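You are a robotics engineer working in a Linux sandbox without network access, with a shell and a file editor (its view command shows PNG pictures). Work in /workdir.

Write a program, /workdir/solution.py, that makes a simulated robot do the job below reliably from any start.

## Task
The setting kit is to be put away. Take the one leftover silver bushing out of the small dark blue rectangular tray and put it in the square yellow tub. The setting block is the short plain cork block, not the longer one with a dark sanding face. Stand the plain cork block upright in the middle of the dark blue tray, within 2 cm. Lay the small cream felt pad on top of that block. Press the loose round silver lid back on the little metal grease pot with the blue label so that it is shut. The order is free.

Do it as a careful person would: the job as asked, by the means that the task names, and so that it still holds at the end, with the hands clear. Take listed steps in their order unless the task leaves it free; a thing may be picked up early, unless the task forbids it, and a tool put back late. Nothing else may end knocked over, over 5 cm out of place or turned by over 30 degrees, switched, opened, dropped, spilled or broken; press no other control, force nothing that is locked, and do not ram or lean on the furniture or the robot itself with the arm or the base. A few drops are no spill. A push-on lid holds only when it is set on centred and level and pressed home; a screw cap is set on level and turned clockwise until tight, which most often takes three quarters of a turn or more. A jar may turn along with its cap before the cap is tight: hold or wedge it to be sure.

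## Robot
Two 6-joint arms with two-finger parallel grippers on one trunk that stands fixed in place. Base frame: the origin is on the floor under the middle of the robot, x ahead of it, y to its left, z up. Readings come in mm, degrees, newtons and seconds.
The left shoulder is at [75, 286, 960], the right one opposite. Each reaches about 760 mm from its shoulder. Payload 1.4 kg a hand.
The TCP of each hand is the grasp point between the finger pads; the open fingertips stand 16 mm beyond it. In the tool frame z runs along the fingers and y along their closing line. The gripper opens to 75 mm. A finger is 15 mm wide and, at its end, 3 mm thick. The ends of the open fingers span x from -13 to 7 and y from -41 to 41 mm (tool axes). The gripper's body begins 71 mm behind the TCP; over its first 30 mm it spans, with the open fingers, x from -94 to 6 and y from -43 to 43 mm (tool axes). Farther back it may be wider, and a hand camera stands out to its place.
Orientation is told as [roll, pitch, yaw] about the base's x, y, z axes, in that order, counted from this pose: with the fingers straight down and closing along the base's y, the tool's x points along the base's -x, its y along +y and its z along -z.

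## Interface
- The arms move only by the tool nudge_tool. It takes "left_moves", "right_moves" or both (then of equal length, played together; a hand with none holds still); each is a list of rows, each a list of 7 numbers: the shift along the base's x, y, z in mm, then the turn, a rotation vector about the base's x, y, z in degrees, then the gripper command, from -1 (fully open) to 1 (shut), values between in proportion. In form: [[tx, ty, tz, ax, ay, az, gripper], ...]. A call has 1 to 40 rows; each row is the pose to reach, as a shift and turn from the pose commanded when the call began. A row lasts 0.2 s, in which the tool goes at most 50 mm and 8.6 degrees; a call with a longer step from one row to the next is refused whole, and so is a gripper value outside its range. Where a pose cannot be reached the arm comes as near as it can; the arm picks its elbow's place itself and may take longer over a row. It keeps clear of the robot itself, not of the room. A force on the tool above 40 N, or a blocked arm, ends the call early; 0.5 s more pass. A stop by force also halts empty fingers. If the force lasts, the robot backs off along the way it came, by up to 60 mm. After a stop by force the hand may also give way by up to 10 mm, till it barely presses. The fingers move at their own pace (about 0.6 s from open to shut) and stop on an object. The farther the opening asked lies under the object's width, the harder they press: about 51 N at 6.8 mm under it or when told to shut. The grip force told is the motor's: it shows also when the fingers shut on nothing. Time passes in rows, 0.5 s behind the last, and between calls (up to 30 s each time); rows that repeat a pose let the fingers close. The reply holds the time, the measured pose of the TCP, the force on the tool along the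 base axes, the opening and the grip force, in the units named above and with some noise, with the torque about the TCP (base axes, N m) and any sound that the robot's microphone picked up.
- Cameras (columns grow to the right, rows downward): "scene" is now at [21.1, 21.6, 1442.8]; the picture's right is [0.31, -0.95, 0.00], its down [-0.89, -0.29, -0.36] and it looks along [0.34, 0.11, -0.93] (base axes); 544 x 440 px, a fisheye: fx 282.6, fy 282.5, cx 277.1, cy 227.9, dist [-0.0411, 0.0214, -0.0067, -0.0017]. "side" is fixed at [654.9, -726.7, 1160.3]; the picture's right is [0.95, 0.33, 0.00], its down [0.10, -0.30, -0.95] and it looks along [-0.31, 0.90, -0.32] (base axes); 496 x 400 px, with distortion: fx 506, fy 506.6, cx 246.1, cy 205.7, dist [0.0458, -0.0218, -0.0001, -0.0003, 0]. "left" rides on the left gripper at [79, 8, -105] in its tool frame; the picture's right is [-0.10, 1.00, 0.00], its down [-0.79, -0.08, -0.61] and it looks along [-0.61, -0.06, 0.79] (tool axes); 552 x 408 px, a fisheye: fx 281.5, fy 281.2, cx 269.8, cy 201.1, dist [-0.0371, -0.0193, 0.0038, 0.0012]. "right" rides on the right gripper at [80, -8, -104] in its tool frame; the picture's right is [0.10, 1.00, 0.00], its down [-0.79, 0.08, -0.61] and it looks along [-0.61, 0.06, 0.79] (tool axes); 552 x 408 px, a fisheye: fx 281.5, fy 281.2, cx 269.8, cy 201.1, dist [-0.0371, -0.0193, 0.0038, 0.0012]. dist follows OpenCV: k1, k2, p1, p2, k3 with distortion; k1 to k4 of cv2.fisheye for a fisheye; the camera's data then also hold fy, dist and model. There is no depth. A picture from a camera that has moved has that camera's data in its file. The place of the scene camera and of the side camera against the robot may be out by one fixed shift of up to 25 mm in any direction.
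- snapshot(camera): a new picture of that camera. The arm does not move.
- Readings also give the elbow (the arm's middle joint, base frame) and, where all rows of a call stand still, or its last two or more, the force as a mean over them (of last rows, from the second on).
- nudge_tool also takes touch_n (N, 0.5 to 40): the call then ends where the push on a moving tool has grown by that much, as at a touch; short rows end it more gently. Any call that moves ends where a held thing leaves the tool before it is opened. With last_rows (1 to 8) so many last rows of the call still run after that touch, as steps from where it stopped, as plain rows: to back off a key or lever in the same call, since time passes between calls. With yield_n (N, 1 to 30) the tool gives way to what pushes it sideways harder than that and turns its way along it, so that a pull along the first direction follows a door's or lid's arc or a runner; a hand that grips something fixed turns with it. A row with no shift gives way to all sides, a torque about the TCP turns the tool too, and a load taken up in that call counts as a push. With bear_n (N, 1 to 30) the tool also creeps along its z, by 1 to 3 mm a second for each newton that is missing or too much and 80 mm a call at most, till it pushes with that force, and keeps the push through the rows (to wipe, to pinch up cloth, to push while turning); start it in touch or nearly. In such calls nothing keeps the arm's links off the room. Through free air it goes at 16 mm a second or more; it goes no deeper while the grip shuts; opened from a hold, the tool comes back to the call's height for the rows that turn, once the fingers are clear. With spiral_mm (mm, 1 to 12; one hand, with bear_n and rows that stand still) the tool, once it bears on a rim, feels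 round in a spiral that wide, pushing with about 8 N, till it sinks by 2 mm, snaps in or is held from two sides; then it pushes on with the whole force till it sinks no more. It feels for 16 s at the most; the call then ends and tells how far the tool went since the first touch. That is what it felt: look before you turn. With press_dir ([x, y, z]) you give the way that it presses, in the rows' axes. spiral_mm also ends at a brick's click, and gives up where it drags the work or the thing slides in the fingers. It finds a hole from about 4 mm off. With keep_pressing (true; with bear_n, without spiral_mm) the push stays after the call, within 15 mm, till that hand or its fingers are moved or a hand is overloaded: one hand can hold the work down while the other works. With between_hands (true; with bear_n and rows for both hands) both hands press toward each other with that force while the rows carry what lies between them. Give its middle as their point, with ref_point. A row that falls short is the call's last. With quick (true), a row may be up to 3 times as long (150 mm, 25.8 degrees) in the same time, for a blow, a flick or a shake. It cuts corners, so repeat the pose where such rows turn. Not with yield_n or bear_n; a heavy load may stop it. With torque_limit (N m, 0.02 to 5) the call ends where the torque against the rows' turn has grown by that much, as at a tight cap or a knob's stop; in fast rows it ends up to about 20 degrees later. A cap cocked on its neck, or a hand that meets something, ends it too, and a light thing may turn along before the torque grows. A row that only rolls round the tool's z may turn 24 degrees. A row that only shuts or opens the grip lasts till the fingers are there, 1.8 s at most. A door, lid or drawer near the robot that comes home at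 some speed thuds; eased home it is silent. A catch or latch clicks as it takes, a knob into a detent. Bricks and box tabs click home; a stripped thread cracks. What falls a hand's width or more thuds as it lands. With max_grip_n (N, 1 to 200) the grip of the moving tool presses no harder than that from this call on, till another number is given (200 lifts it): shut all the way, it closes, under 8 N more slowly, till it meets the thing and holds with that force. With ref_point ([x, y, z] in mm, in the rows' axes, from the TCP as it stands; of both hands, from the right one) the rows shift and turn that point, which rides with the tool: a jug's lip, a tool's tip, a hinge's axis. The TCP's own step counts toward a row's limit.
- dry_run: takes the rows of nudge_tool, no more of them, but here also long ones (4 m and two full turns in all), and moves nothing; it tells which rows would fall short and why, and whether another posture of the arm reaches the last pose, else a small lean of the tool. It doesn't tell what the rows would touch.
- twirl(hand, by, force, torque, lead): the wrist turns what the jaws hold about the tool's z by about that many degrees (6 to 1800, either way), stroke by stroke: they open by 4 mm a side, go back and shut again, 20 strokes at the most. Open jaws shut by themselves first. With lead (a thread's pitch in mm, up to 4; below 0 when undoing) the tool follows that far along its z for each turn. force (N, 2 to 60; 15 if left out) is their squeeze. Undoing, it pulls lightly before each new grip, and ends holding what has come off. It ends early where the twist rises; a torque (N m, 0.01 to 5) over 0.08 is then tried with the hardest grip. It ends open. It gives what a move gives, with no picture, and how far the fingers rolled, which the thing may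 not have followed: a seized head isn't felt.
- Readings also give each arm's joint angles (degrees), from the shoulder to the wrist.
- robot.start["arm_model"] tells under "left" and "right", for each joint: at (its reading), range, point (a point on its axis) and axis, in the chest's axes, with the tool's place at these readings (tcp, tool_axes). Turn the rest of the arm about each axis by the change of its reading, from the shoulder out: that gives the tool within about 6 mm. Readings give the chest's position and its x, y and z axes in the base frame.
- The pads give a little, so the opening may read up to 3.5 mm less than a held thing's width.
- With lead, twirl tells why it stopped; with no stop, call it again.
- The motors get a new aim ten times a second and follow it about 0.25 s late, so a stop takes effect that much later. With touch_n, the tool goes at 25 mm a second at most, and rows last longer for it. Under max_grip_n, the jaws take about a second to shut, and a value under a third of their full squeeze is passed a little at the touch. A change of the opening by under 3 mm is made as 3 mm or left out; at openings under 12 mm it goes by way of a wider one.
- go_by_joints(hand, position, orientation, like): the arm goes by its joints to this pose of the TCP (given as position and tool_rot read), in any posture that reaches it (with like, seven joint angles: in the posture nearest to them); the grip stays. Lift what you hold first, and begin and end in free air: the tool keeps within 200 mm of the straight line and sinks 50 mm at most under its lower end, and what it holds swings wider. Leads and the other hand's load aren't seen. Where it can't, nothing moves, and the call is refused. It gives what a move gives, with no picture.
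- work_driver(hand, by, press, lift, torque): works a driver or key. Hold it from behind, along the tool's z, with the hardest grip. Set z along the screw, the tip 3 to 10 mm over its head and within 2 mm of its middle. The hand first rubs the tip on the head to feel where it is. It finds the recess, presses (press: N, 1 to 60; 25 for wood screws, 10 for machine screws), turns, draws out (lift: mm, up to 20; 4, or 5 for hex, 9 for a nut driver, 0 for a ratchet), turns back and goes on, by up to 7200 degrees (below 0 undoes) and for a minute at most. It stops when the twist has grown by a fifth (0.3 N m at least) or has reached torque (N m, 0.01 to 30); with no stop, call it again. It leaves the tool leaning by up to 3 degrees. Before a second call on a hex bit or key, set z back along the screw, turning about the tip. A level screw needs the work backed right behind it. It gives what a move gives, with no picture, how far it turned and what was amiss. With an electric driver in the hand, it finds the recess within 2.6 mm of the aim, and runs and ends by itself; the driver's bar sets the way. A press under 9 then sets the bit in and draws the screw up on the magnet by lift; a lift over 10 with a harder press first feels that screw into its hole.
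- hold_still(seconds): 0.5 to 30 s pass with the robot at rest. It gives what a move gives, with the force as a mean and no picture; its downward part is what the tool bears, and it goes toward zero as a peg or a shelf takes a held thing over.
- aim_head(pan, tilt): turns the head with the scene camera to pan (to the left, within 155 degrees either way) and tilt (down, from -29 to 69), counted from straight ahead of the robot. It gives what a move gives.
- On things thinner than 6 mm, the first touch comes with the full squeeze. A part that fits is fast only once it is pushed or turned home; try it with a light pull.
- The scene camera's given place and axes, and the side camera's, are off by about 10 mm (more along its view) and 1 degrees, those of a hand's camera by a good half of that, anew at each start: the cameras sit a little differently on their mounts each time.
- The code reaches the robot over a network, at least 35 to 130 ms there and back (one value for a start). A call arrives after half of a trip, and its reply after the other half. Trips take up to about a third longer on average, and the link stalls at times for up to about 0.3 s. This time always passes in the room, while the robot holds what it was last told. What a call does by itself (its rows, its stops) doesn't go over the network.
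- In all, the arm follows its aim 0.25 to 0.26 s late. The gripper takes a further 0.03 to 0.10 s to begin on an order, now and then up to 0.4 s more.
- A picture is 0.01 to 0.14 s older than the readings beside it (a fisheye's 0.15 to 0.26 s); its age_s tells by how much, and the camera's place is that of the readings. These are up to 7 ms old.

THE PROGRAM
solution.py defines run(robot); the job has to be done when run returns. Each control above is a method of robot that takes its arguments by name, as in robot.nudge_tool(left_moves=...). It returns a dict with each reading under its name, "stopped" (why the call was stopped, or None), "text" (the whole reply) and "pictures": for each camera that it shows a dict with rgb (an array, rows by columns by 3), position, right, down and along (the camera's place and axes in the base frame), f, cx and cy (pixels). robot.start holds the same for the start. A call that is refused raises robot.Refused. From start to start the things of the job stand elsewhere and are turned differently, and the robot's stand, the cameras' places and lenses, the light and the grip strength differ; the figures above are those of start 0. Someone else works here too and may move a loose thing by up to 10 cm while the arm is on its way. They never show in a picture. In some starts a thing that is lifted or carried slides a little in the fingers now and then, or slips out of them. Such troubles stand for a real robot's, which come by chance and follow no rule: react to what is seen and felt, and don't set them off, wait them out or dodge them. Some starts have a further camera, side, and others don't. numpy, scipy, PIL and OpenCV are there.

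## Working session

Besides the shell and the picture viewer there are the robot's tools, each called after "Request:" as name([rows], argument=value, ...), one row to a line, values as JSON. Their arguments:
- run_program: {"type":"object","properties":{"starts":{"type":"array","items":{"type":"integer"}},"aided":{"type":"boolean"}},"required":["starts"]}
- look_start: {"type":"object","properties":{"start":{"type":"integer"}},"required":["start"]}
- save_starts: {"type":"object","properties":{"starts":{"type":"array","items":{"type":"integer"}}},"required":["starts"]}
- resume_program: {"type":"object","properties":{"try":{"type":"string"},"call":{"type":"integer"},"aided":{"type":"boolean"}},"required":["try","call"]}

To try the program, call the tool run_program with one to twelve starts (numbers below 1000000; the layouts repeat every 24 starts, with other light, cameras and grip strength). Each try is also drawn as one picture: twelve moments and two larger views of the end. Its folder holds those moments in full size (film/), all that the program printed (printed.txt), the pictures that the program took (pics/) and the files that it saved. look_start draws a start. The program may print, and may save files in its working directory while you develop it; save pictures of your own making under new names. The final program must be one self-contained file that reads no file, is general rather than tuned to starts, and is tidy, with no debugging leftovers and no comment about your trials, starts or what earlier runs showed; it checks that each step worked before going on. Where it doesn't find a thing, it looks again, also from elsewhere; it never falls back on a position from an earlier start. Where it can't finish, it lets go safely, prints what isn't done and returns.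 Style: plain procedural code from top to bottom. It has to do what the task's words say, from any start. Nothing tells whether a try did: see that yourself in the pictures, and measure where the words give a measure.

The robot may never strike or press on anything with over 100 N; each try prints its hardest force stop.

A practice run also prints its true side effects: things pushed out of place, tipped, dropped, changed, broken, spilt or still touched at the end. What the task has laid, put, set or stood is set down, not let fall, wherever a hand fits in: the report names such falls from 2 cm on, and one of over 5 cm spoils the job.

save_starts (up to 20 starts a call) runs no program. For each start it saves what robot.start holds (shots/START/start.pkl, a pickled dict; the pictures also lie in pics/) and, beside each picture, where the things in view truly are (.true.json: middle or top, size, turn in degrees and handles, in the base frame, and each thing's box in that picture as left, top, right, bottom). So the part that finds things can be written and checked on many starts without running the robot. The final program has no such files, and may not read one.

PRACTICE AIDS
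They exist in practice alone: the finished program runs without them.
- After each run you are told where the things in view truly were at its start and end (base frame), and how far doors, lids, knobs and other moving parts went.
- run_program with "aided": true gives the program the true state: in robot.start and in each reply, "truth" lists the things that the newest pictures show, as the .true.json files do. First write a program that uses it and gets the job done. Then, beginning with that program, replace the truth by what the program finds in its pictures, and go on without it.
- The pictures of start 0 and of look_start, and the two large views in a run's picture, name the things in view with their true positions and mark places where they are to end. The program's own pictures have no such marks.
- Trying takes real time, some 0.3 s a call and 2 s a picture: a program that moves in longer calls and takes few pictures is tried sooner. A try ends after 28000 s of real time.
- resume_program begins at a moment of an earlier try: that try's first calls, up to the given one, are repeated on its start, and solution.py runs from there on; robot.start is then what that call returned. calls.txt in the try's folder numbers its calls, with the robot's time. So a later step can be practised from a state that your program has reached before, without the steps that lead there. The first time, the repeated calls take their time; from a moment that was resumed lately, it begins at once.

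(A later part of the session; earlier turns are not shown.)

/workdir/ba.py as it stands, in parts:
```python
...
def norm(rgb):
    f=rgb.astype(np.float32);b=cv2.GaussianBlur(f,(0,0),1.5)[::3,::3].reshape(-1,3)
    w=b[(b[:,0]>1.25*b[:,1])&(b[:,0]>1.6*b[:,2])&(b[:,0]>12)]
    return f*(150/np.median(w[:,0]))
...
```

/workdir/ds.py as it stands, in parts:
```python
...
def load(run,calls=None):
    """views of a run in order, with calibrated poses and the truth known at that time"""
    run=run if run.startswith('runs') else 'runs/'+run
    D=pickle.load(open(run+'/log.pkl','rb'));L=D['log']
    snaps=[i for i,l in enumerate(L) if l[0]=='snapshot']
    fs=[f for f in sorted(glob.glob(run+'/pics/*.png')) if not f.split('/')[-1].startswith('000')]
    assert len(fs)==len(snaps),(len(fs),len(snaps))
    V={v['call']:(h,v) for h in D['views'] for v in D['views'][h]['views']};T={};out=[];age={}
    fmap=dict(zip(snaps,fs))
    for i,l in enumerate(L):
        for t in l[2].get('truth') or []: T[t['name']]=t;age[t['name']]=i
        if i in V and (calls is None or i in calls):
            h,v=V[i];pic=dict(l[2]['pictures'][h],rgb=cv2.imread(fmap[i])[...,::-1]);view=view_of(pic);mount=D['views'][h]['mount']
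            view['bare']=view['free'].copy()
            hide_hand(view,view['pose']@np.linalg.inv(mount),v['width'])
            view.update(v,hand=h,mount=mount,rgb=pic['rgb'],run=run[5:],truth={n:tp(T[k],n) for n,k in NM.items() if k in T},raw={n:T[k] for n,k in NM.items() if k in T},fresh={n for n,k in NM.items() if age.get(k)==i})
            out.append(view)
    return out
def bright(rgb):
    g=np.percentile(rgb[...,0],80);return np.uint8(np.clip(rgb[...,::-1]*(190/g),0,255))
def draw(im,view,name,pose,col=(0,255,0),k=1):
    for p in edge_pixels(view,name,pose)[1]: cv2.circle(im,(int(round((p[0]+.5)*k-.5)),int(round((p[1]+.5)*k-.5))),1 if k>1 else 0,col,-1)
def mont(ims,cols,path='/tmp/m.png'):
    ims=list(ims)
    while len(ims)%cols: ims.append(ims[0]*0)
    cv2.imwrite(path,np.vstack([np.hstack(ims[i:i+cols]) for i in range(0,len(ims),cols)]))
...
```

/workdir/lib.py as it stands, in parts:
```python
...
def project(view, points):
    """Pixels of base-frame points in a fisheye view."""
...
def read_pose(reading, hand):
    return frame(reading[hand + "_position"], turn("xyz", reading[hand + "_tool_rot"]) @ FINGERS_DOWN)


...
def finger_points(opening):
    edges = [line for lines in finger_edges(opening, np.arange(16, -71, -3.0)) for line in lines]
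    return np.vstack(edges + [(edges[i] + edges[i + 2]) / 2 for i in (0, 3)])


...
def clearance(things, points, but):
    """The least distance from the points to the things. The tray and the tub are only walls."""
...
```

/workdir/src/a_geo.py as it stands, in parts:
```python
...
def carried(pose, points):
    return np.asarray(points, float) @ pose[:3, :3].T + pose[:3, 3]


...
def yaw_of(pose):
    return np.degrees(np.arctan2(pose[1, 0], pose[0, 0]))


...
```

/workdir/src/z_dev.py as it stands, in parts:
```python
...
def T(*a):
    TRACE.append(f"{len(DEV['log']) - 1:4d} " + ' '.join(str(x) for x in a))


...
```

```bash
cd /workdir; awk 'NR%8==0' /tmp/mem.txt | head -12; cat > moved.py <<'EOF'
import pickle,sys,numpy as np
for run in sys.argv[1:]:
    L=pickle.load(open(f'runs/{run}/log.pkl','rb'))['log'];T={};out=[]
    for i,l in enumerate(L):
        held=[x[0] for x in l[3]]
        for t in l[2].get('truth') or []:
            c=np.array(t['centre']);n=t['name']
            if n in T and np.linalg.norm(c-T[n][0])>1.5 and not any(h and h in n for h in held): out.append(f"{n}[{T[n][1]}-{i}] {np.round(c-T[n][0]).astype(int)}")
            T[n]=c,i
    print(run,'; '.join(out))
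EOF
python moved.py 012_start15 012_start24 011_start14; grep -A22 "TAKE bushing" runs/012_start15/trace.txt | cut -c1-200
```

```text
12:04:31 716 9
12:05:51 1491 17
12:07:12 2062 17
12:08:32 2090 17
12:09:52 2093 17
12:11:13 2096 17
12:12:33 2102 17
12:13:53 2109 17
12:15:13 374 3
012_start15 guitar pick[0-0] [  2 126   0]; guitar pick[0-0] [ 26 -56   0]; guitar pick[0-0] [-11 113   0]; guitar pick[0-1] [-15 -57   0]; guitar pick[1-1] [15 57  0]; guitar pick[1-1] [ -17 -183    0]; guitar pick[1-1] [28 70  0]; guitar pick[1-2] [-26  56   0]; guitar pick[2-2] [15 57  0]; guitar pick[2-2] [ -17 -183    0]; guitar pick[2-2] [28 70  0]; guitar pick[2-3] [-26  56   0]; guitar pick[3-3] [  -2 -126    0]; guitar pick[3-3] [28 70  0]; guitar pick[3-4] [-26  56   0]; guitar pick[4-4] [  -2 -126    0]; guitar pick[4-4] [28 70  0]; guitar pick[4-5] [-26  56   0]; guitar pick[5-5] [15 57  0]; guitar pick[5-5] [ -17 -183    0]; guitar pick[5-5] [28 70  0]; guitar pick[5-6] [-26  56   0]; guitar pick[8-8] [  -2 -126    0]; guitar pick[8-8] [28 70  0]; guitar pick[8-9] [-26  56   0]; guitar pick[9-9] [  -2 -126    0]; guitar pick[9-9] [28 70  0]; guitar pick[9-10] [-26  56   0]; guitar pick[10-10] [  -2 -126    0]; guitar pick[10-10] [28 70  0]; guitar pick[10-11] [-26  56   0]; guitar pick[11-11] [  -2 -126    0]; guitar pick[11-11] [28 70  0]; guitar pick[11-12] [-26  56   0]; guitar pick[12-12] [  -2 -126    0]; guitar pick[12-12] [28 70  0]; guitar pick[12-13] [-26  56   0]; guitar pick[13-13] [15 57  0]; guitar pick[13-13] [ -17 -183    0]; guitar pick[13-13] [28 70  0]; guitar pick[13-14] [-26  56   0]; guitar pick[14-14] [15 57  0]; guitar pick[14-14] [ -17 -183    0]; guitar pick[14-14] [28 70  0]; guitar pick[14-15] [-28 -70   0]; guitar pick[15-15] [  2 126   0]; guitar pick[15-15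] [ 26 -56   0]; guitar pick[15-15] [-11 113   0]; guitar pick[15-16] [ -17 -183    0]; guitar pick[16-16] [  2 126   0]; guitar pick[16-16] [ 26 -56   0]; guitar pick[16-16] [-11 113   0]; guitar pick[16-17] [ -17 -183    0]; guitar pick[17-17] [  2 126   0]; guitar pick[17-17] [ 26 -56   0]; guitar pick[17-17] [-11 113   0]; guitar pick[17-18] [ -17 -183    0]; guitar pick[18-18] [  2 126   0]; guitar pick[18-18] [ 26 -56   0]; guitar pick[18-18] [-11 113   0]; guitar pick[18-19] [ -17 -183    0]; guitar pick[19-19] [28 70  0]; guitar pick[19-19] [-26  56   0]; guitar pick[19-19] [15 57  0]; guitar pick[19-20] [ -17 -183    0]; guitar pick[20-20] [28 70  0]; guitar pick[20-20] [-26  56   0]; guitar pick[20-20] [15 57  0]; guitar pick[20-21] [ -17 -183    0]; guitar pick[21-21] [28 70  0]; guitar pick[21-21] [-26  56   0]; guitar pick[21-21] [15 57  0]; guitar pick[21-22] [ -17 -183    0]; guitar pick[22-22] [28 70  0]; guitar pick[22-22] [-26  56   0]; guitar pick[22-22] [15 57  0]; guitar pick[22-23] [ -17 -183    0]; guitar pick[23-23] [28 70  0]; guitar pick[23-23] [-26  56   0]; guitar pick[23-23] [15 57  0]; guitar pick[23-24] [ -17 -183    0]; guitar pick[24-24] [28 70  0]; guitar pick[24-24] [-26  56   0]; guitar pick[24-24] [15 57  0]; guitar pick[24-25] [ -17 -183    0]; guitar pick[25-25] [28 70  0]; guitar pick[25-25] [-26  56   0]; guitar pick[25-26] [  -2 -126    0]; guitar pick[26-26] [28 70  0]; guitar pick[26-26] [-26  56   0]; guitar pick[26-27] [  -2 -126    0]; guitar pick[27-27] [28 70  0]; guitar pick[27-27] [-26  56   0]; guitar pick[27-27] [15 57  0]; guitar pick[27-28] [ -17 -183    0]; guitar pick[28-28] [28 70  0]; guitar pick[28-28] [-26  56   0]; guitar pick[28-28] [15 57  0]; guitar pick[28-29] [ -17 -183    0]; guitar pick[29-29] [28 70  0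]; guitar pick[29-29] [-26  56   0]; guitar pick[29-29] [15 57  0]; guitar pick[29-30] [ -17 -183    0]; guitar pick[30-30] [28 70  0]; guitar pick[30-30] [-26  56   0]; guitar pick[30-30] [15 57  0]; guitar pick[30-31] [ -17 -183    0]; guitar pick[31-31] [28 70  0]; guitar pick[31-31] [-26  56   0]; guitar pick[31-31] [15 57  0]; guitar pick[31-32] [ -17 -183    0]; guitar pick[32-32] [28 70  0]; guitar pick[32-32] [-26  56   0]; guitar pick[32-32] [15 57  0]; guitar pick[32-33] [ -17 -183    0]; guitar pick[33-33] [28 70  0]; guitar pick[33-33] [-26  56   0]; guitar pick[33-33] [15 57  0]; guitar pick[33-34] [ -17 -183    0]; guitar pick[34-34] [28 70  0]; guitar pick[34-34] [-26  56   0]; guitar pick[34-34] [15 57  0]; guitar pick[34-35] [ -17 -183    0]; guitar pick[35-35] [28 70  0]; guitar pick[35-35] [-26  56   0]; guitar pick[35-35] [15 57  0]; guitar pick[35-36] [ -17 -183    0]; guitar pick[36-36] [28 70  0]; guitar pick[36-36] [-26  56   0]; guitar pick[36-36] [15 57  0]; guitar pick[36-37] [ -17 -183    0]; guitar pick[37-37] [28 70  0]; guitar pick[37-37] [-26  56   0]; guitar pick[37-37] [15 57  0]; guitar pick[37-38] [ -17 -183    0]; guitar pick[38-38] [28 70  0]; guitar pick[38-38] [-26  56   0]; guitar pick[38-38] [15 57  0]; guitar pick[38-39] [ -17 -183    0]; guitar pick[39-39] [28 70  0]; guitar pick[39-39] [-26  56   0]; guitar pick[39-39] [15 57  0]; guitar pick[39-40] [ -17 -183    0]; guitar pick[40-40] [28 70  0]; guitar pick[40-40] [-26  56   0]; guitar pick[40-40] [15 57  0]; guitar pick[40-41] [ -17 -183    0]; guitar pick[41-41] [28 70  0]; guitar pick[41-41] [-26  56   0]; guitar pick[41-41] [15 57  0]; guitar pick[41-42] [ -17 -183    0]; guitar pick[42-42] [28 70  0]; guitar pick[42-42] [-26  56   0]; guitar pick[42-42] [15 57  0]; guitar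 pick[42-43] [ -17 -183    0]; guitar pick[43-43] [28 70  0]; guitar pick[43-43] [-26  56   0]; guitar pick[43-43] [15 57  0]; guitar pick[43-44] [ -17 -183    0]; guitar pick[44-44] [28 70  0]; guitar pick[44-44] [-26  56   0]; guitar pick[44-44] [15 57  0]; guitar pick[44-45] [ -17 -183    0]; guitar pick[45-45] [28 70  0]; guitar pick[45-45] [-26  56   0]; guitar pick[45-45] [15 57  0]; guitar pick[45-46] [ -17 -183    0]; guitar pick[46-46] [28 70  0]; guitar pick[46-46] [-26  56   0]; guitar pick[46-46] [15 57  0]; guitar pick[46-47] [ -17 -183    0]; guitar pick[47-47] [28 70  0]; guitar pick[47-47] [-26  56   0]; guitar pick[47-47] [15 57  0]; guitar pick[47-48] [ -17 -183    0]; guitar pick[48-48] [28 70  0]; guitar pick[48-48] [-26  56   0]; guitar pick[48-48] [15 57  0]; guitar pick[48-49] [ -17 -183    0]; guitar pick[49-49] [28 70  0]; guitar pick[49-49] [-26  56   0]; guitar pick[49-49] [15 57  0]; guitar pick[49-50] [ -17 -183    0]; guitar pick[50-50] [28 70  0]; guitar pick[50-50] [-26  56   0]; guitar pick[50-50] [15 57  0]; guitar pick[50-51] [ -17 -183    0]; guitar pick[51-51] [28 70  0]; guitar pick[51-51] [-26  56   0]; guitar pick[51-51] [15 57  0]; guitar pick[51-52] [ -17 -183    0]; guitar pick[52-52] [28 70  0]; guitar pick[52-52] [-26  56   0]; guitar pick[52-52] [15 57  0]; grease pot[52-53] [-1  1 -1]; guitar pick[52-53] [ -17 -183    0]; guitar pick[53-53] [28 70  0]; guitar pick[53-53] [-26  56   0]; guitar pick[53-53] [15 57  0]; guitar pick[53-54] [ -17 -183    0]; guitar pick[54-54] [28 70  0]; guitar pick[54-54] [-26  56   0]; guitar pick[54-54] [15 57  0]; guitar pick[54-55] [ -17 -183    0]; guitar pick[55-55] [28 70  0]; guitar pick[55-55] [-26  56   0]; guitar pick[55-55] [15 57  0]; guitar pick[55-56] [ -17 -183    0]; guitar pick[56-56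] [28 70  0]; guitar pick[56-56] [-26  56   0]; guitar pick[56-56] [15 57  0]; guitar pick[56-57] [ -17 -183    0]; guitar pick[57-57] [28 70  0]; guitar pick[57-57] [-26  56   0]; guitar pick[57-57] [15 57  0]; guitar pick[57-58] [ -17 -183    0]; guitar pick[58-58] [28 70  0]; guitar pick[58-58] [-26  56   0]; guitar pick[58-58] [15 57  0]; guitar pick[58-59] [ -17 -183    0]; guitar pick[59-59] [28 70  0]; guitar pick[59-59] [-26  56   0]; guitar pick[59-59] [15 57  0]; guitar pick[59-60] [-15 -57   0]; guitar pick[60-60] [15 57  0]; guitar pick[60-60] [ -17 -183    0]; guitar pick[60-60] [28 70  0]; guitar pick[60-61] [-28 -70   0]; guitar pick[61-61] [  2 126   0]; guitar pick[61-61] [15 57  0]; guitar pick[61-61] [  11 -113    0]; guitar pick[61-62] [-28 -70   0]; guitar pick[62-62] [  2 126   0]; guitar pick[62-62] [15 57  0]; guitar pick[62-62] [  11 -113    0]; guitar pick[62-63] [-28 -70   0]; guitar pick[63-63] [  2 126   0]; guitar pick[63-63] [15 57  0]; guitar pick[63-63] [  11 -113    0]; guitar pick[63-64] [-28 -70   0]; guitar pick[64-64] [  2 126   0]; guitar pick[64-64] [15 57  0]; guitar pick[64-64] [  11 -113    0]; guitar pick[64-65] [-28 -70   0]; guitar pick[65-65] [  2 126   0]; guitar pick[65-65] [15 57  0]; guitar pick[65-65] [  11 -113    0]; guitar pick[65-66] [-28 -70   0]; guitar pick[66-66] [  2 126   0]; guitar pick[66-66] [15 57  0]; guitar pick[66-66] [  11 -113    0]; guitar pick[66-67] [-28 -70   0]; guitar pick[67-67] [  2 126   0]; guitar pick[67-67] [15 57  0]; guitar pick[67-67] [  11 -113    0]; guitar pick[67-68] [-28 -70   0]; guitar pick[68-68] [  2 126   0]; guitar pick[68-68] [15 57  0]; guitar pick[68-68] [  11 -113    0]; guitar pick[68-69] [-28 -70   0]; guitar pick[69-69] [  2 126   0]; guitar pick[69-69] [15 57  0]; guitar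 pick[69-69] [  11 -113    0]; guitar pick[69-70] [-28 -70   0]; guitar pick[70-70] [  2 126   0]; guitar pick[70-70] [15 57  0]; guitar pick[70-70] [  11 -113    0]; tuner bushing[70-71] [ 5 -1  0]; bit tray[70-71] [0 7 0]; guitar pick[70-71] [-28 -70   0]; guitar pick[71-71] [  2 126   0]; guitar pick[71-71] [15 57  0]; guitar pick[71-71] [  11 -113    0]; guitar pick[71-72] [-28 -70   0]; guitar pick[72-72] [  2 126   0]; guitar pick[72-72] [15 57  0]; guitar pick[72-72] [  11 -113    0]; guitar pick[72-73] [-28 -70   0]; guitar pick[73-73] [  2 126   0]; guitar pick[73-73] [15 57  0]; guitar pick[73-73] [  11 -113    0]; guitar pick[73-74] [-26  56   0]; tuner bushing[80-81] [  8  17 -21]; guitar pick[84-84] [15 57  0]; guitar pick[84-84] [ -17 -183    0]; guitar pick[84-84] [28 70  0]; guitar pick[84-85] [-26  56   0]; guitar pick[85-85] [15 57  0]; guitar pick[85-85] [ -17 -183    0]; guitar pick[85-85] [28 70  0]; guitar pick[85-86] [-26  56   0]; guitar pick[86-86] [15 57  0]; guitar pick[86-86] [ -17 -183    0]; guitar pick[86-86] [28 70  0]; guitar pick[86-87] [-26  56   0]; guitar pick[87-87] [15 57  0]; guitar pick[87-87] [ -17 -183    0]; guitar pick[87-87] [28 70  0]; guitar pick[87-88] [-26  56   0]; guitar pick[88-88] [15 57  0]; guitar pick[88-88] [ -17 -183    0]; guitar pick[88-88] [28 70  0]; guitar pick[88-89] [-26  56   0]; guitar pick[89-89] [15 57  0]; guitar pick[89-89] [ -17 -183    0]; guitar pick[89-89] [28 70  0]; guitar pick[89-90] [-26  56   0]; guitar pick[90-90] [15 57  0]; guitar pick[90-90] [ -17 -183    0]; guitar pick[90-90] [28 70  0]; guitar pick[90-91] [-26  56   0]; guitar pick[91-91] [15 57  0]; guitar pick[91-91] [ -17 -183    0]; guitar pick[91-91] [28 70  0]; guitar pick[91-92] [-26  56   0]; guitar pick[92-92] [15 57  0]; guitar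 pick[92-92] [ -17 -183    0]; guitar pick[92-92] [28 70  0]; guitar pick[92-93] [-26  56   0]; guitar pick[93-93] [15 57  0]; guitar pick[93-93] [ -17 -183    0]; guitar pick[93-93] [28 70  0]; guitar pick[93-94] [-28 -70   0]; guitar pick[94-94] [  2 126   0]; guitar pick[94-94] [15 57  0]; guitar pick[94-94] [  11 -113    0]; guitar pick[94-95] [-28 -70   0]; guitar pick[95-95] [  2 126   0]; guitar pick[95-95] [15 57  0]; guitar pick[95-95] [  11 -113    0]; guitar pick[95-96] [-28 -70   0]; guitar pick[96-96] [  2 126   0]; guitar pick[96-96] [15 57  0]; guitar pick[96-96] [  11 -113    0]; guitar pick[96-97] [-28 -70   0]; guitar pick[97-97] [  2 126   0]; guitar pick[97-97] [15 57  0]; guitar pick[97-97] [  11 -113    0]; guitar pick[97-98] [-28 -70   0]; guitar pick[98-98] [  2 126   0]; guitar pick[98-98] [15 57  0]; guitar pick[98-98] [  11 -113    0]; guitar pick[98-99] [-28 -70   0]; guitar pick[99-99] [  2 126   0]; guitar pick[99-99] [15 57  0]; guitar pick[99-99] [  11 -113    0]; guitar pick[99-100] [-28 -70   0]; guitar pick[100-100] [  2 126   0]; guitar pick[100-100] [15 57  0]; guitar pick[100-100] [  11 -113    0]; guitar pick[100-101] [-28 -70   0]; guitar pick[101-101] [  2 126   0]; guitar pick[101-101] [15 57  0]; guitar pick[101-101] [  11 -113    0]; guitar pick[101-102] [-28 -70   0]; guitar pick[102-102] [  2 126   0]; guitar pick[102-102] [15 57  0]; guitar pick[102-102] [  11 -113    0]; guitar pick[102-103] [-28 -70   0]; guitar pick[103-103] [  2 126   0]; guitar pick[103-103] [15 57  0]; guitar pick[103-103] [  11 -113    0]; guitar pick[103-104] [-28 -70   0]; guitar pick[104-104] [  2 126   0]; guitar pick[104-104] [15 57  0]; guitar pick[104-104] [  11 -113    0]; guitar pick[104-105] [-28 -70   0]; guitar pick[105-105] [  2 126   0];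 guitar pick[105-105] [15 57  0]; guitar pick[105-105] [  11 -113    0]; guitar pick[105-106] [-28 -70   0]; guitar pick[106-106] [  2 126   0]; guitar pick[106-106] [15 57  0]; guitar pick[106-106] [  11 -113    0]; guitar pick[106-107] [-28 -70   0]; guitar pick[107-107] [  2 126   0]; guitar pick[107-107] [15 57  0]; guitar pick[107-108] [ -17 -183    0]; guitar pick[108-108] [  2 126   0]; guitar pick[108-108] [15 57  0]; guitar pick[108-109] [ -17 -183    0]; guitar pick[109-109] [  2 126   0]; guitar pick[109-109] [15 57  0]; guitar pick[109-110] [ -17 -183    0]; guitar pick[110-110] [  2 126   0]; guitar pick[110-110] [15 57  0]; guitar pick[110-111] [ -17 -183    0]; guitar pick[111-111] [  2 126   0]; guitar pick[111-111] [15 57  0]; guitar pick[111-112] [ -17 -183    0]; guitar pick[112-112] [  2 126   0]; guitar pick[112-112] [15 57  0]; guitar pick[112-113] [ -17 -183    0]; guitar pick[113-113] [  2 126   0]; guitar pick[113-113] [15 57  0]; guitar pick[113-114] [ -17 -183    0]; guitar pick[114-114] [  2 126   0]; guitar pick[114-114] [15 57  0]; guitar pick[114-115] [ -17 -183    0]; guitar pick[115-115] [  2 126   0]; guitar pick[115-115] [15 57  0]; guitar pick[115-116] [ -17 -183    0]; guitar pick[116-116] [  2 126   0]; guitar pick[116-116] [15 57  0]; guitar pick[116-117] [ -17 -183    0]; guitar pick[117-117] [  2 126   0]; guitar pick[117-117] [15 57  0]; guitar pick[117-118] [ -17 -183    0]; guitar pick[118-118] [  2 126   0]; guitar pick[118-118] [15 57  0]; guitar pick[118-119] [ -17 -183    0]; guitar pick[119-119] [  2 126   0]; guitar pick[119-119] [15 57  0]; guitar pick[119-120] [ -17 -183    0]; guitar pick[120-120] [  2 126   0]; guitar pick[120-120] [15 57  0]; guitar pick[120-121] [ -17 -183    0]; guitar pick[121-121] [  2 126   0];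 guitar pick[121-121] [15 57  0]; guitar pick[121-122] [-15 -57   0]; guitar pick[122-122] [  -2 -126    0]; guitar pick[122-122] [ 17 183   0]; guitar pick[122-122] [  11 -113    0]; guitar pick[122-123] [-26  56   0]; guitar pick[123-123] [  -2 -126    0]; guitar pick[123-123] [ 17 183   0]; guitar pick[123-123] [  11 -113    0]; guitar pick[123-124] [-28 -70   0]; guitar pick[124-124] [  2 126   0]; guitar pick[124-124] [15 57  0]; guitar pick[124-124] [  11 -113    0]; guitar pick[124-125] [-28 -70   0]; guitar pick[125-125] [  2 126   0]; guitar pick[125-125] [15 57  0]; guitar pick[125-125] [  11 -113    0]; plain cork block[125-126] [2 2 0]; bit tray[125-126] [3 2 0]; guitar pick[125-126] [-28 -70   0]; guitar pick[126-126] [  2 126   0]; guitar pick[126-126] [15 57  0]; guitar pick[126-126] [  11 -113    0]; guitar pick[126-127] [-28 -70   0]; guitar pick[127-127] [  2 126   0]; guitar pick[127-127] [15 57  0]; guitar pick[127-127] [  11 -113    0]; guitar pick[127-128] [-28 -70   0]; guitar pick[128-128] [  2 126   0]; guitar pick[128-128] [15 57  0]; guitar pick[128-128] [  11 -113    0]; guitar pick[128-129] [-28 -70   0]; guitar pick[129-129] [  2 126   0]; guitar pick[129-129] [15 57  0]; guitar pick[129-129] [  11 -113    0]; guitar pick[129-130] [-28 -70   0]; guitar pick[130-130] [  2 126   0]; guitar pick[130-130] [15 57  0]; guitar pick[130-130] [  11 -113    0]; guitar pick[130-131] [-26  56   0]; guitar pick[131-131] [  -2 -126    0]; guitar pick[131-131] [ 17 183   0]; guitar pick[131-131] [  11 -113    0]; guitar pick[131-132] [-26  56   0]; guitar pick[132-132] [  -2 -126    0]; guitar pick[132-132] [ 17 183   0]; guitar pick[132-132] [  11 -113    0]; guitar pick[132-133] [-26  56   0]; guitar pick[133-133] [15 57  0]; guitar pick[133-133] [ -17 -183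    0]; guitar pick[133-133] [28 70  0]
< truncated lines 12-13 >
...itar pick[47-48] [  -2 -126    0]; guitar pick[48-48] [28 70  0]; guitar pick[48-48] [-26  56   0]; guitar pick[48-49] [  -2 -126    0]; guitar pick[49-49] [28 70  0]; guitar pick[49-49] [-26  56   0]; guitar pick[49-50] [  -2 -126    0]; guitar pick[50-50] [28 70  0]; guitar pick[50-50] [-26  56   0]; guitar pick[50-51] [  -2 -126    0]; guitar pick[51-51] [28 70  0]; guitar pick[51-51] [-26  56   0]; guitar pick[51-52] [  -2 -126    0]; guitar pick[52-52] [28 70  0]; guitar pick[52-52] [-26  56   0]; guitar pick[52-53] [  -2 -126    0]; guitar pick[53-53] [28 70  0]; guitar pick[53-53] [-26  56   0]; guitar pick[53-54] [  -2 -126    0]; guitar pick[54-54] [28 70  0]; guitar pick[54-54] [-26  56   0]; guitar pick[54-55] [  -2 -126    0]; guitar pick[55-55] [28 70  0]; guitar pick[55-55] [-26  56   0]; guitar pick[55-56] [  -2 -126    0]; guitar pick[56-56] [28 70  0]; guitar pick[56-56] [-26  56   0]; guitar pick[56-57] [  -2 -126    0]; guitar pick[57-57] [28 70  0]; guitar pick[57-57] [-26  56   0]; guitar pick[57-58] [  -2 -126    0]; guitar pick[58-58] [28 70  0]; guitar pick[58-58] [-26  56   0]; guitar pick[58-59] [  -2 -126    0]; guitar pick[59-59] [28 70  0]; guitar pick[59-59] [-26  56   0]; guitar pick[59-60] [  -2 -126    0]; guitar pick[60-60] [28 70  0]; guitar pick[60-60] [-26  56   0]; guitar pick[61-61] [15 57  0]; guitar pick[61-61] [ -17 -183    0]; guitar pick[61-61] [28 70  0]; guitar pick[61-62] [-26  56   0]; guitar pick[62-62] [15 57  0]; guitar pick[62-62] [ -17 -183    0]; guitar pick[62-62] [28 70  0]; guitar pick[62-63] [-26  56   0]; guitar pick[63-63] [15 57  0]; guitar pick[63-63] [ -17 -183    0]; guitar pick[63-63] [28 70  0]; guitar pick[63-64] [-26  56   0]; guitar pick[64-64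] [  -2 -126    0]; guitar pick[64-64] [28 70  0]; guitar pick[64-65] [-26  56   0]; guitar pick[65-65] [  -2 -126    0]; guitar pick[65-65] [28 70  0]; guitar pick[65-66] [-26  56   0]; guitar pick[66-66] [  -2 -126    0]; guitar pick[66-66] [28 70  0]; guitar pick[66-67] [-26  56   0]; guitar pick[67-67] [  -2 -126    0]; guitar pick[67-67] [28 70  0]; guitar pick[67-68] [-26  56   0]; guitar pick[68-68] [  -2 -126    0]; guitar pick[68-68] [28 70  0]; guitar pick[68-69] [-26  56   0]; guitar pick[69-69] [  -2 -126    0]; guitar pick[69-69] [28 70  0]; guitar pick[69-70] [-26  56   0]; guitar pick[70-70] [  -2 -126    0]; guitar pick[70-70] [28 70  0]; guitar pick[70-71] [-26  56   0]; guitar pick[71-71] [  -2 -126    0]; guitar pick[71-71] [28 70  0]; tuner bushing[71-72] [0 7 1]; bit tray[71-72] [ 6 -3  0]; guitar pick[71-72] [-26  56   0]; guitar pick[72-72] [  -2 -126    0]; guitar pick[72-72] [28 70  0]; guitar pick[72-73] [-26  56   0]; guitar pick[73-73] [  -2 -126    0]; guitar pick[73-73] [28 70  0]; guitar pick[73-74] [-26  56   0]; guitar pick[74-74] [  -2 -126    0]; guitar pick[74-74] [28 70  0]; guitar pick[74-75] [-26  56   0]; guitar pick[75-75] [  -2 -126    0]; guitar pick[75-75] [28 70  0]; guitar pick[75-76] [-26  56   0]; guitar pick[76-76] [  -2 -126    0]; guitar pick[76-76] [28 70  0]; guitar pick[76-77] [-26  56   0]; guitar pick[77-77] [  -2 -126    0]; guitar pick[77-78] [  2 126   0]; guitar pick[78-78] [  -2 -126    0]; guitar pick[78-79] [  2 126   0]; guitar pick[79-79] [  -2 -126    0]; guitar pick[79-80] [  2 126   0]; guitar pick[80-80] [  -2 -126    0]; guitar pick[80-80] [28 70  0]; guitar pick[80-81] [-26  56   0]; guitar pick[81-81] [  -2 -126    0]; guitar pick[81-82] [  2 126   0]; guitar pick[82-82] [  -2 -126    0]; guitar pick[82-83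] [  2 126   0]; guitar pick[83-83] [  -2 -126    0]; guitar pick[83-83] [28 70  0]; guitar pick[83-84] [-26  56   0]; guitar pick[84-84] [  -2 -126    0]; guitar pick[84-84] [28 70  0]; guitar pick[84-85] [-26  56   0]; guitar pick[85-85] [  -2 -126    0]; guitar pick[85-85] [28 70  0]; guitar pick[85-86] [-26  56   0]; guitar pick[86-86] [  -2 -126    0]; guitar pick[86-86] [28 70  0]; guitar pick[86-87] [-26  56   0]; guitar pick[87-87] [  -2 -126    0]; guitar pick[87-87] [28 70  0]; guitar pick[87-88] [-26  56   0]; guitar pick[88-88] [  -2 -126    0]; guitar pick[88-89] [  2 126   0]; guitar pick[89-89] [  -2 -126    0]; guitar pick[89-89] [28 70  0]; guitar pick[89-90] [-26  56   0]; guitar pick[90-90] [  -2 -126    0]; guitar pick[90-90] [28 70  0]; guitar pick[90-91] [-26  56   0]; guitar pick[91-91] [15 57  0]; guitar pick[91-91] [ -17 -183    0]; guitar pick[91-91] [28 70  0]; guitar pick[91-92] [-26  56   0]; guitar pick[92-92] [15 57  0]; guitar pick[92-92] [ -17 -183    0]; guitar pick[92-92] [28 70  0]; guitar pick[92-93] [-26  56   0]; guitar pick[93-93] [15 57  0]; guitar pick[93-93] [ -17 -183    0]; guitar pick[93-93] [28 70  0]; guitar pick[93-94] [-26  56   0]; guitar pick[94-94] [15 57  0]; guitar pick[94-94] [ -17 -183    0]; guitar pick[94-94] [28 70  0]; guitar pick[94-95] [-26  56   0]; guitar pick[95-95] [15 57  0]; guitar pick[95-95] [ -17 -183    0]; guitar pick[95-95] [28 70  0]; guitar pick[95-96] [-26  56   0]; guitar pick[96-96] [15 57  0]; guitar pick[96-96] [ -17 -183    0]; guitar pick[96-96] [28 70  0]; guitar pick[96-97] [-26  56   0]; guitar pick[97-97] [15 57  0]; guitar pick[97-97] [ -17 -183    0]; guitar pick[97-97] [28 70  0]; guitar pick[97-98] [-26  56   0]; guitar pick[98-98] [15 57  0]; guitar pick[98-98] [ -17 -183    0];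 guitar pick[98-98] [28 70  0]; guitar pick[98-99] [-26  56   0]; guitar pick[99-99] [15 57  0]; guitar pick[99-99] [ -17 -183    0]; guitar pick[99-99] [28 70  0]; guitar pick[99-100] [-26  56   0]; guitar pick[100-100] [  -2 -126    0]; guitar pick[100-100] [28 70  0]; guitar pick[100-101] [-26  56   0]; guitar pick[101-101] [  -2 -126    0]; guitar pick[101-101] [28 70  0]; guitar pick[101-102] [-26  56   0]; guitar pick[102-102] [15 57  0]; guitar pick[102-102] [ -17 -183    0]; guitar pick[102-102] [28 70  0]; guitar pick[102-103] [-26  56   0]; guitar pick[103-103] [15 57  0]; guitar pick[103-103] [ -17 -183    0]; guitar pick[103-103] [28 70  0]; guitar pick[103-104] [-26  56   0]; guitar pick[104-104] [15 57  0]; guitar pick[104-104] [ -17 -183    0]; guitar pick[104-104] [28 70  0]; guitar pick[104-105] [-26  56   0]; guitar pick[105-105] [15 57  0]; guitar pick[105-105] [ -17 -183    0]; guitar pick[105-105] [28 70  0]; guitar pick[105-106] [-26  56   0]; guitar pick[106-106] [15 57  0]; guitar pick[106-106] [ -17 -183    0]; guitar pick[106-106] [28 70  0]; guitar pick[106-107] [-26  56   0]; guitar pick[107-107] [15 57  0]; guitar pick[107-107] [ -17 -183    0]; guitar pick[107-107] [28 70  0]; guitar pick[107-108] [-26  56   0]; guitar pick[108-108] [  -2 -126    0]; guitar pick[108-108] [28 70  0]; guitar pick[108-109] [-26  56   0]; guitar pick[109-109] [  -2 -126    0]; guitar pick[109-109] [28 70  0]; guitar pick[109-110] [-26  56   0]; guitar pick[110-110] [  -2 -126    0]; guitar pick[110-110] [28 70  0]; guitar pick[110-111] [-26  56   0]; guitar pick[111-111] [  -2 -126    0]; guitar pick[111-111] [28 70  0]; guitar pick[111-112] [-26  56   0]; guitar pick[112-112] [  -2 -126    0]; guitar pick[112-112] [28 70  0]; guitar pick[112-113] [-26  56   0];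 guitar pick[113-113] [  -2 -126    0]; guitar pick[113-113] [28 70  0]; guitar pick[113-114] [-26  56   0]; guitar pick[114-114] [  -2 -126    0]; guitar pick[114-114] [28 70  0]; guitar pick[114-115] [-26  56   0]; guitar pick[115-115] [  -2 -126    0]; guitar pick[115-115] [28 70  0]; guitar pick[115-116] [-28 -70   0]; guitar pick[116-116] [  2 126   0]; guitar pick[116-116] [ 26 -56   0]; felt pad[116-117] [-6 61  0]; guitar pick[116-117] [-28 -70   0]; guitar pick[117-117] [  2 126   0]; guitar pick[117-117] [ 26 -56   0]; felt pad[117-118] [-3 35  0]; guitar pick[117-118] [-28 -70   0]; guitar pick[118-118] [  2 126   0]; guitar pick[118-118] [ 26 -56   0]; guitar pick[118-119] [-28 -70   0]; guitar pick[119-119] [  2 126   0]; guitar pick[119-119] [ 26 -56   0]; guitar pick[119-120] [-28 -70   0]; guitar pick[120-120] [  2 126   0]; guitar pick[120-120] [ 26 -56   0]; guitar pick[120-121] [-28 -70   0]; guitar pick[121-121] [28 70  0]; guitar pick[121-121] [-26  56   0]; guitar pick[121-122] [  -2 -126    0]; guitar pick[122-122] [28 70  0]; guitar pick[122-122] [-26  56   0]; guitar pick[122-123] [  -2 -126    0]; guitar pick[123-123] [  2 126   0]; guitar pick[123-123] [ 26 -56   0]; guitar pick[123-124] [-28 -70   0]; guitar pick[124-124] [28 70  0]; guitar pick[124-124] [-26  56   0]; guitar pick[124-125] [  -2 -126    0]; guitar pick[125-125] [28 70  0]; guitar pick[125-125] [-26  56   0]; guitar pick[125-126] [  -2 -126    0]; guitar pick[126-126] [28 70  0]; guitar pick[126-126] [-26  56   0]; guitar pick[126-127] [  -2 -126    0]; guitar pick[127-127] [28 70  0]; guitar pick[127-127] [-26  56   0]; guitar pick[127-128] [  -2 -126    0]; guitar pick[128-128] [28 70  0]; guitar pick[128-128] [-26  56   0]; guitar pick[128-129] [  -2 -126    0]; guitar pick[129-129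] [28 70  0]; guitar pick[129-129] [-26  56   0]; guitar pick[129-130] [  -2 -126    0]; guitar pick[130-130] [28 70  0]; guitar pick[130-130] [-26  56   0]; guitar pick[130-131] [  -2 -126    0]; guitar pick[131-131] [28 70  0]; guitar pick[131-131] [-26  56   0]; guitar pick[131-132] [  -2 -126    0]; guitar pick[132-132] [28 70  0]; guitar pick[132-132] [-26  56   0]; guitar pick[132-133] [  -2 -126    0]; guitar pick[133-133] [28 70  0]; guitar pick[133-133] [-26  56   0]; guitar pick[133-134] [  -2 -126    0]; guitar pick[134-134] [28 70  0]; guitar pick[134-134] [-26  56   0]; guitar pick[134-135] [  -2 -126    0]; guitar pick[135-135] [28 70  0]; guitar pick[135-135] [-26  56   0]; guitar pick[135-136] [  -2 -126    0]; guitar pick[136-136] [28 70  0]; guitar pick[136-136] [-26  56   0]; guitar pick[136-137] [  -2 -126    0]; guitar pick[137-137] [28 70  0]; guitar pick[137-137] [-26  56   0]; guitar pick[137-138] [  -2 -126    0]; guitar pick[138-138] [28 70  0]; guitar pick[138-138] [-26  56   0]; guitar pick[138-139] [  -2 -126    0]; guitar pick[139-139] [28 70  0]; guitar pick[139-139] [-26  56   0]; guitar pick[139-140] [  -2 -126    0]; guitar pick[140-140] [28 70  0]; guitar pick[140-140] [-26  56   0]; guitar pick[140-141] [  -2 -126    0]; guitar pick[141-141] [28 70  0]; guitar pick[141-141] [-26  56   0]; guitar pick[141-142] [  -2 -126    0]; guitar pick[142-142] [28 70  0]; guitar pick[142-142] [-26  56   0]; guitar pick[142-143] [  -2 -126    0]; guitar pick[143-143] [28 70  0]; guitar pick[143-143] [-26  56   0]; guitar pick[143-144] [  -2 -126    0]; guitar pick[144-144] [28 70  0]; guitar pick[144-144] [-26  56   0]; guitar pick[144-145] [  -2 -126    0]; guitar pick[145-145] [28 70  0]; guitar pick[145-145] [-26  56   0]; guitar pick[146-146] [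  -2 -126    0]; guitar pick[146-146] [28 70  0]; guitar pick[146-147] [-26  56   0]; guitar pick[147-147] [  -2 -126    0]; guitar pick[147-147] [28 70  0]; guitar pick[147-148] [-26  56   0]; guitar pick[148-148] [  -2 -126    0]; guitar pick[148-148] [28 70  0]; guitar pick[148-149] [-26  56   0]; guitar pick[149-149] [  -2 -126    0]; guitar pick[149-149] [28 70  0]; guitar pick[149-150] [-26  56   0]; guitar pick[150-150] [  -2 -126    0]; guitar pick[150-150] [28 70  0]; guitar pick[150-151] [-26  56   0]; guitar pick[151-151] [  -2 -126    0]; guitar pick[151-151] [28 70  0]; guitar pick[151-152] [-26  56   0]; guitar pick[152-152] [  -2 -126    0]; guitar pick[152-152] [28 70  0]; guitar pick[152-153] [-26  56   0]; guitar pick[153-153] [  -2 -126    0]; guitar pick[153-153] [28 70  0]; guitar pick[153-154] [-26  56   0]; guitar pick[154-154] [  -2 -126    0]; guitar pick[154-154] [28 70  0]; guitar pick[154-155] [-26  56   0]; guitar pick[155-155] [  -2 -126    0]; guitar pick[155-155] [28 70  0]; guitar pick[155-156] [-26  56   0]; guitar pick[156-156] [  -2 -126    0]; guitar pick[156-156] [28 70  0]; guitar pick[156-157] [-26  56   0]; guitar pick[157-157] [  -2 -126    0]; guitar pick[157-157] [28 70  0]
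  59 TAKE bushing right
  62    reach (4.0,) [384. -45. 851.] calls 1 err [-0.1  0.1  0.  -0.9  0.5 -2.4] F [3.  1.6 1. ] w 35.0 
  63    look ('bushing',) ['bushing', 'pad', 'tray'] {'tray': array([ 4.6, -4.4,  0. ]), 'pad': array([ 6.6, -0.8,  0. ])}
  64    reach (2,) [383. -45. 808.] calls 1 err [-0.1 -0.   0.1  0.7  0.6  1.2] F [0.6 0.5 1.4] w 35.0 
  65    look ('bushing',) ['bushing', 'pad', 'tray'] 
  66    reach (2, 8) [383. -45. 803.] calls 1 err [-0.1  0.1  0.1 -0.4 -1.3 -0.6] F [-0.1  0.4  0.4] w 35.0 
  70    reach (1.0, 6, 4) [383. -45. 791.] calls 4 err [-0.2  0.  -0.2 -0.1 -0.2  4.2] F [ 1.2  1.3 10.5] w 34.9 
  71    grip 0 w 6.4 err [ 0.2 -0.8 -0.1  4.9  0.1  4.2] 
  72    reach (8, 12) [388. -45. 825.] calls 1 err [-0.2  0.6 -0.1 -1.  -0.  -2.7] F [ 0.4 -0.4 -2.1] w 6.4 
  72 PUT bushing
  73    reach (10,) [387. -45. 892.] calls 1 err [-0.  -0.2 -0.   1.3  0.8  0.3] F [ 0.5  0.2 -1.9] w 6.4 
  75    reach (4.0,) [ 618. -262.  884.] calls 1 err [-0.2 -0.2  0.1  0.3  0.4  1.7] F [-0.3 -0.2  2.3] w 6.4 
  76    load [ 0.  -9.2 -0.  -2.7  0.6  7.3] support 0.77 shown 1.00 miss 0.49
  76    look ('tub',) ['sanding block', 'tub'] 
  77    reach (2, 12) [ 620. -262.  859.] calls 1 err [-0.3  0.3 -0.2  0.5 -0.6 -1.2] F [5.9 1.4 2.2] w 6.4 
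  78    load [ 0.1  6.1 -0.  -1.   0.5 -0.7] support 0.64 shown 0.73 miss 0.49
  78    look () ['sanding block', 'tub'] 
  79    reach (3, 8, 3) [ 626. -262.  824.] calls 1 err [ 0.1  0.4 -0.2  0.1 -1.1  1.3] F [-1.1  0.5  1.8] w 6.4 
  80    reach (3, 8, 3) [ 628. -262.  809.] calls 1 err [-0.1  0.3  0.1 -0.6 -0.   0.8] F [ 0.1 -0.5  1.7] w 6.4 
  81    grip 14 w 14.4 err [-0.1  0.3  0.1 -0.6  0.1  0.2] 
  82    reach (8, 15, 3) [ 618. -262.  874.] calls 1 err [-0.   0.6  0.1 -0.2  0.4 -4.8] F [-4.8  0.1 -3.2] w 14.4 
  82 LEFT bushing True
  82 TAKE block right
```

```bash
cd /workdir; sed -i "s/            c=np.array(t\['centre'\]);n=t\['name'\]/            c=np.array(t['centre']);n=t['name']\n            if 'pick' in n: continue/; s/print(run,'; '.join(out))/print(run,'; '.join(out)[:600])/" moved.py; python moved.py 012_start24 011_start14; sed -i "s/    snaps=\[i for i,l/    snaps=[i for i,l/" ds.py; cat > t_b.py <<'EOF'
import sys
from ds import *
ims=[]
for run,call,after in (('012_start15',65,70),('011_start14',None,71)):
    D=pickle.load(open(f'runs/{run}/log.pkl','rb'));L=D['log']
    if call is None: call=max(i for i in range(after) if L[i][0]=='snapshot')
    v=load(run,[call])[0];h=v['hand']
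    im=cv2.resize(bright(v['rgb']),None,fx=3,fy=3,interpolation=cv2.INTER_CUBIC)
    for n in('tray','bushing'): draw(im,v,n,v['things'][n],k=3)
    G=v['pose']@np.linalg.inv(v['mount'])@np.linalg.inv(v['tool'])
    tool=G@read_pose(L[after][2],h)
    P=carried(tool,finger_points(35));P=P[P[:,2]<790]
    for p in project(v,P): cv2.circle(im,(int(p[0]*3+1),int(p[1]*3+1)),2,(0,0,255),-1)
    print(run,'lowest',P[:,2].min(),'room',clearance({'tray':v['things']['tray']},P,()),'tool in tray',carried(np.linalg.inv(v['things']['tray']),tool[:3,3]),yaw_of(tool)-yaw_of(v['things']['tray']),np.degrees(np.arccos(-tool[2,2])))
    print(v['raw']['tray'])
    c=project(v,v['things']['tray'][:3,3])*3;x,y=int(c[0]),int(c[1])
    ims.append(cv2.copyMakeBorder(im,300,300,300,300,0)[y:y+600,x:x+600])
mont(ims,2)
EOF
OMP_NUM_THREADS=1 python t_b.py
```

```text
012_start24 grease pot[56-57] [-2  1 -2]; tuner bushing[79-80] [ 2 -1  0]; tuner bushing[89-90] [  2   2 -20]
011_start14 tuner bushing[71-72] [0 7 1]; bit tray[71-72] [ 6 -3  0]; felt pad[116-117] [-6 61  0]; felt pad[117-118] [-3 35  0]
012_start15 lowest 778.6238547012829 room 0.6426114561144729 tool in tray [ -7.2  -12.45  35.33] -197.59580176767048 9.823465644088348
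{'name': 'bit tray', 'centre': [376.0, -28.0, 769.0], 'size': [90.0, 62.0, 19.0], 'yaw': 62.0, 'tilt': 0, 'foot_top_z': [760.0, 779.0]}
011_start14 lowest 778.1785638416762 room -0.25503249718423504 tool in tray [ 0.42 10.08 34.92] -175.1730773310905 9.94841629633632
{'name': 'bit tray', 'centre': [360.0, -55.0, 769.0], 'size': [90.0, 62.0, 19.0], 'yaw': -155.0, 'tilt': 0, 'foot_top_z': [760.0, 779.0]}
```

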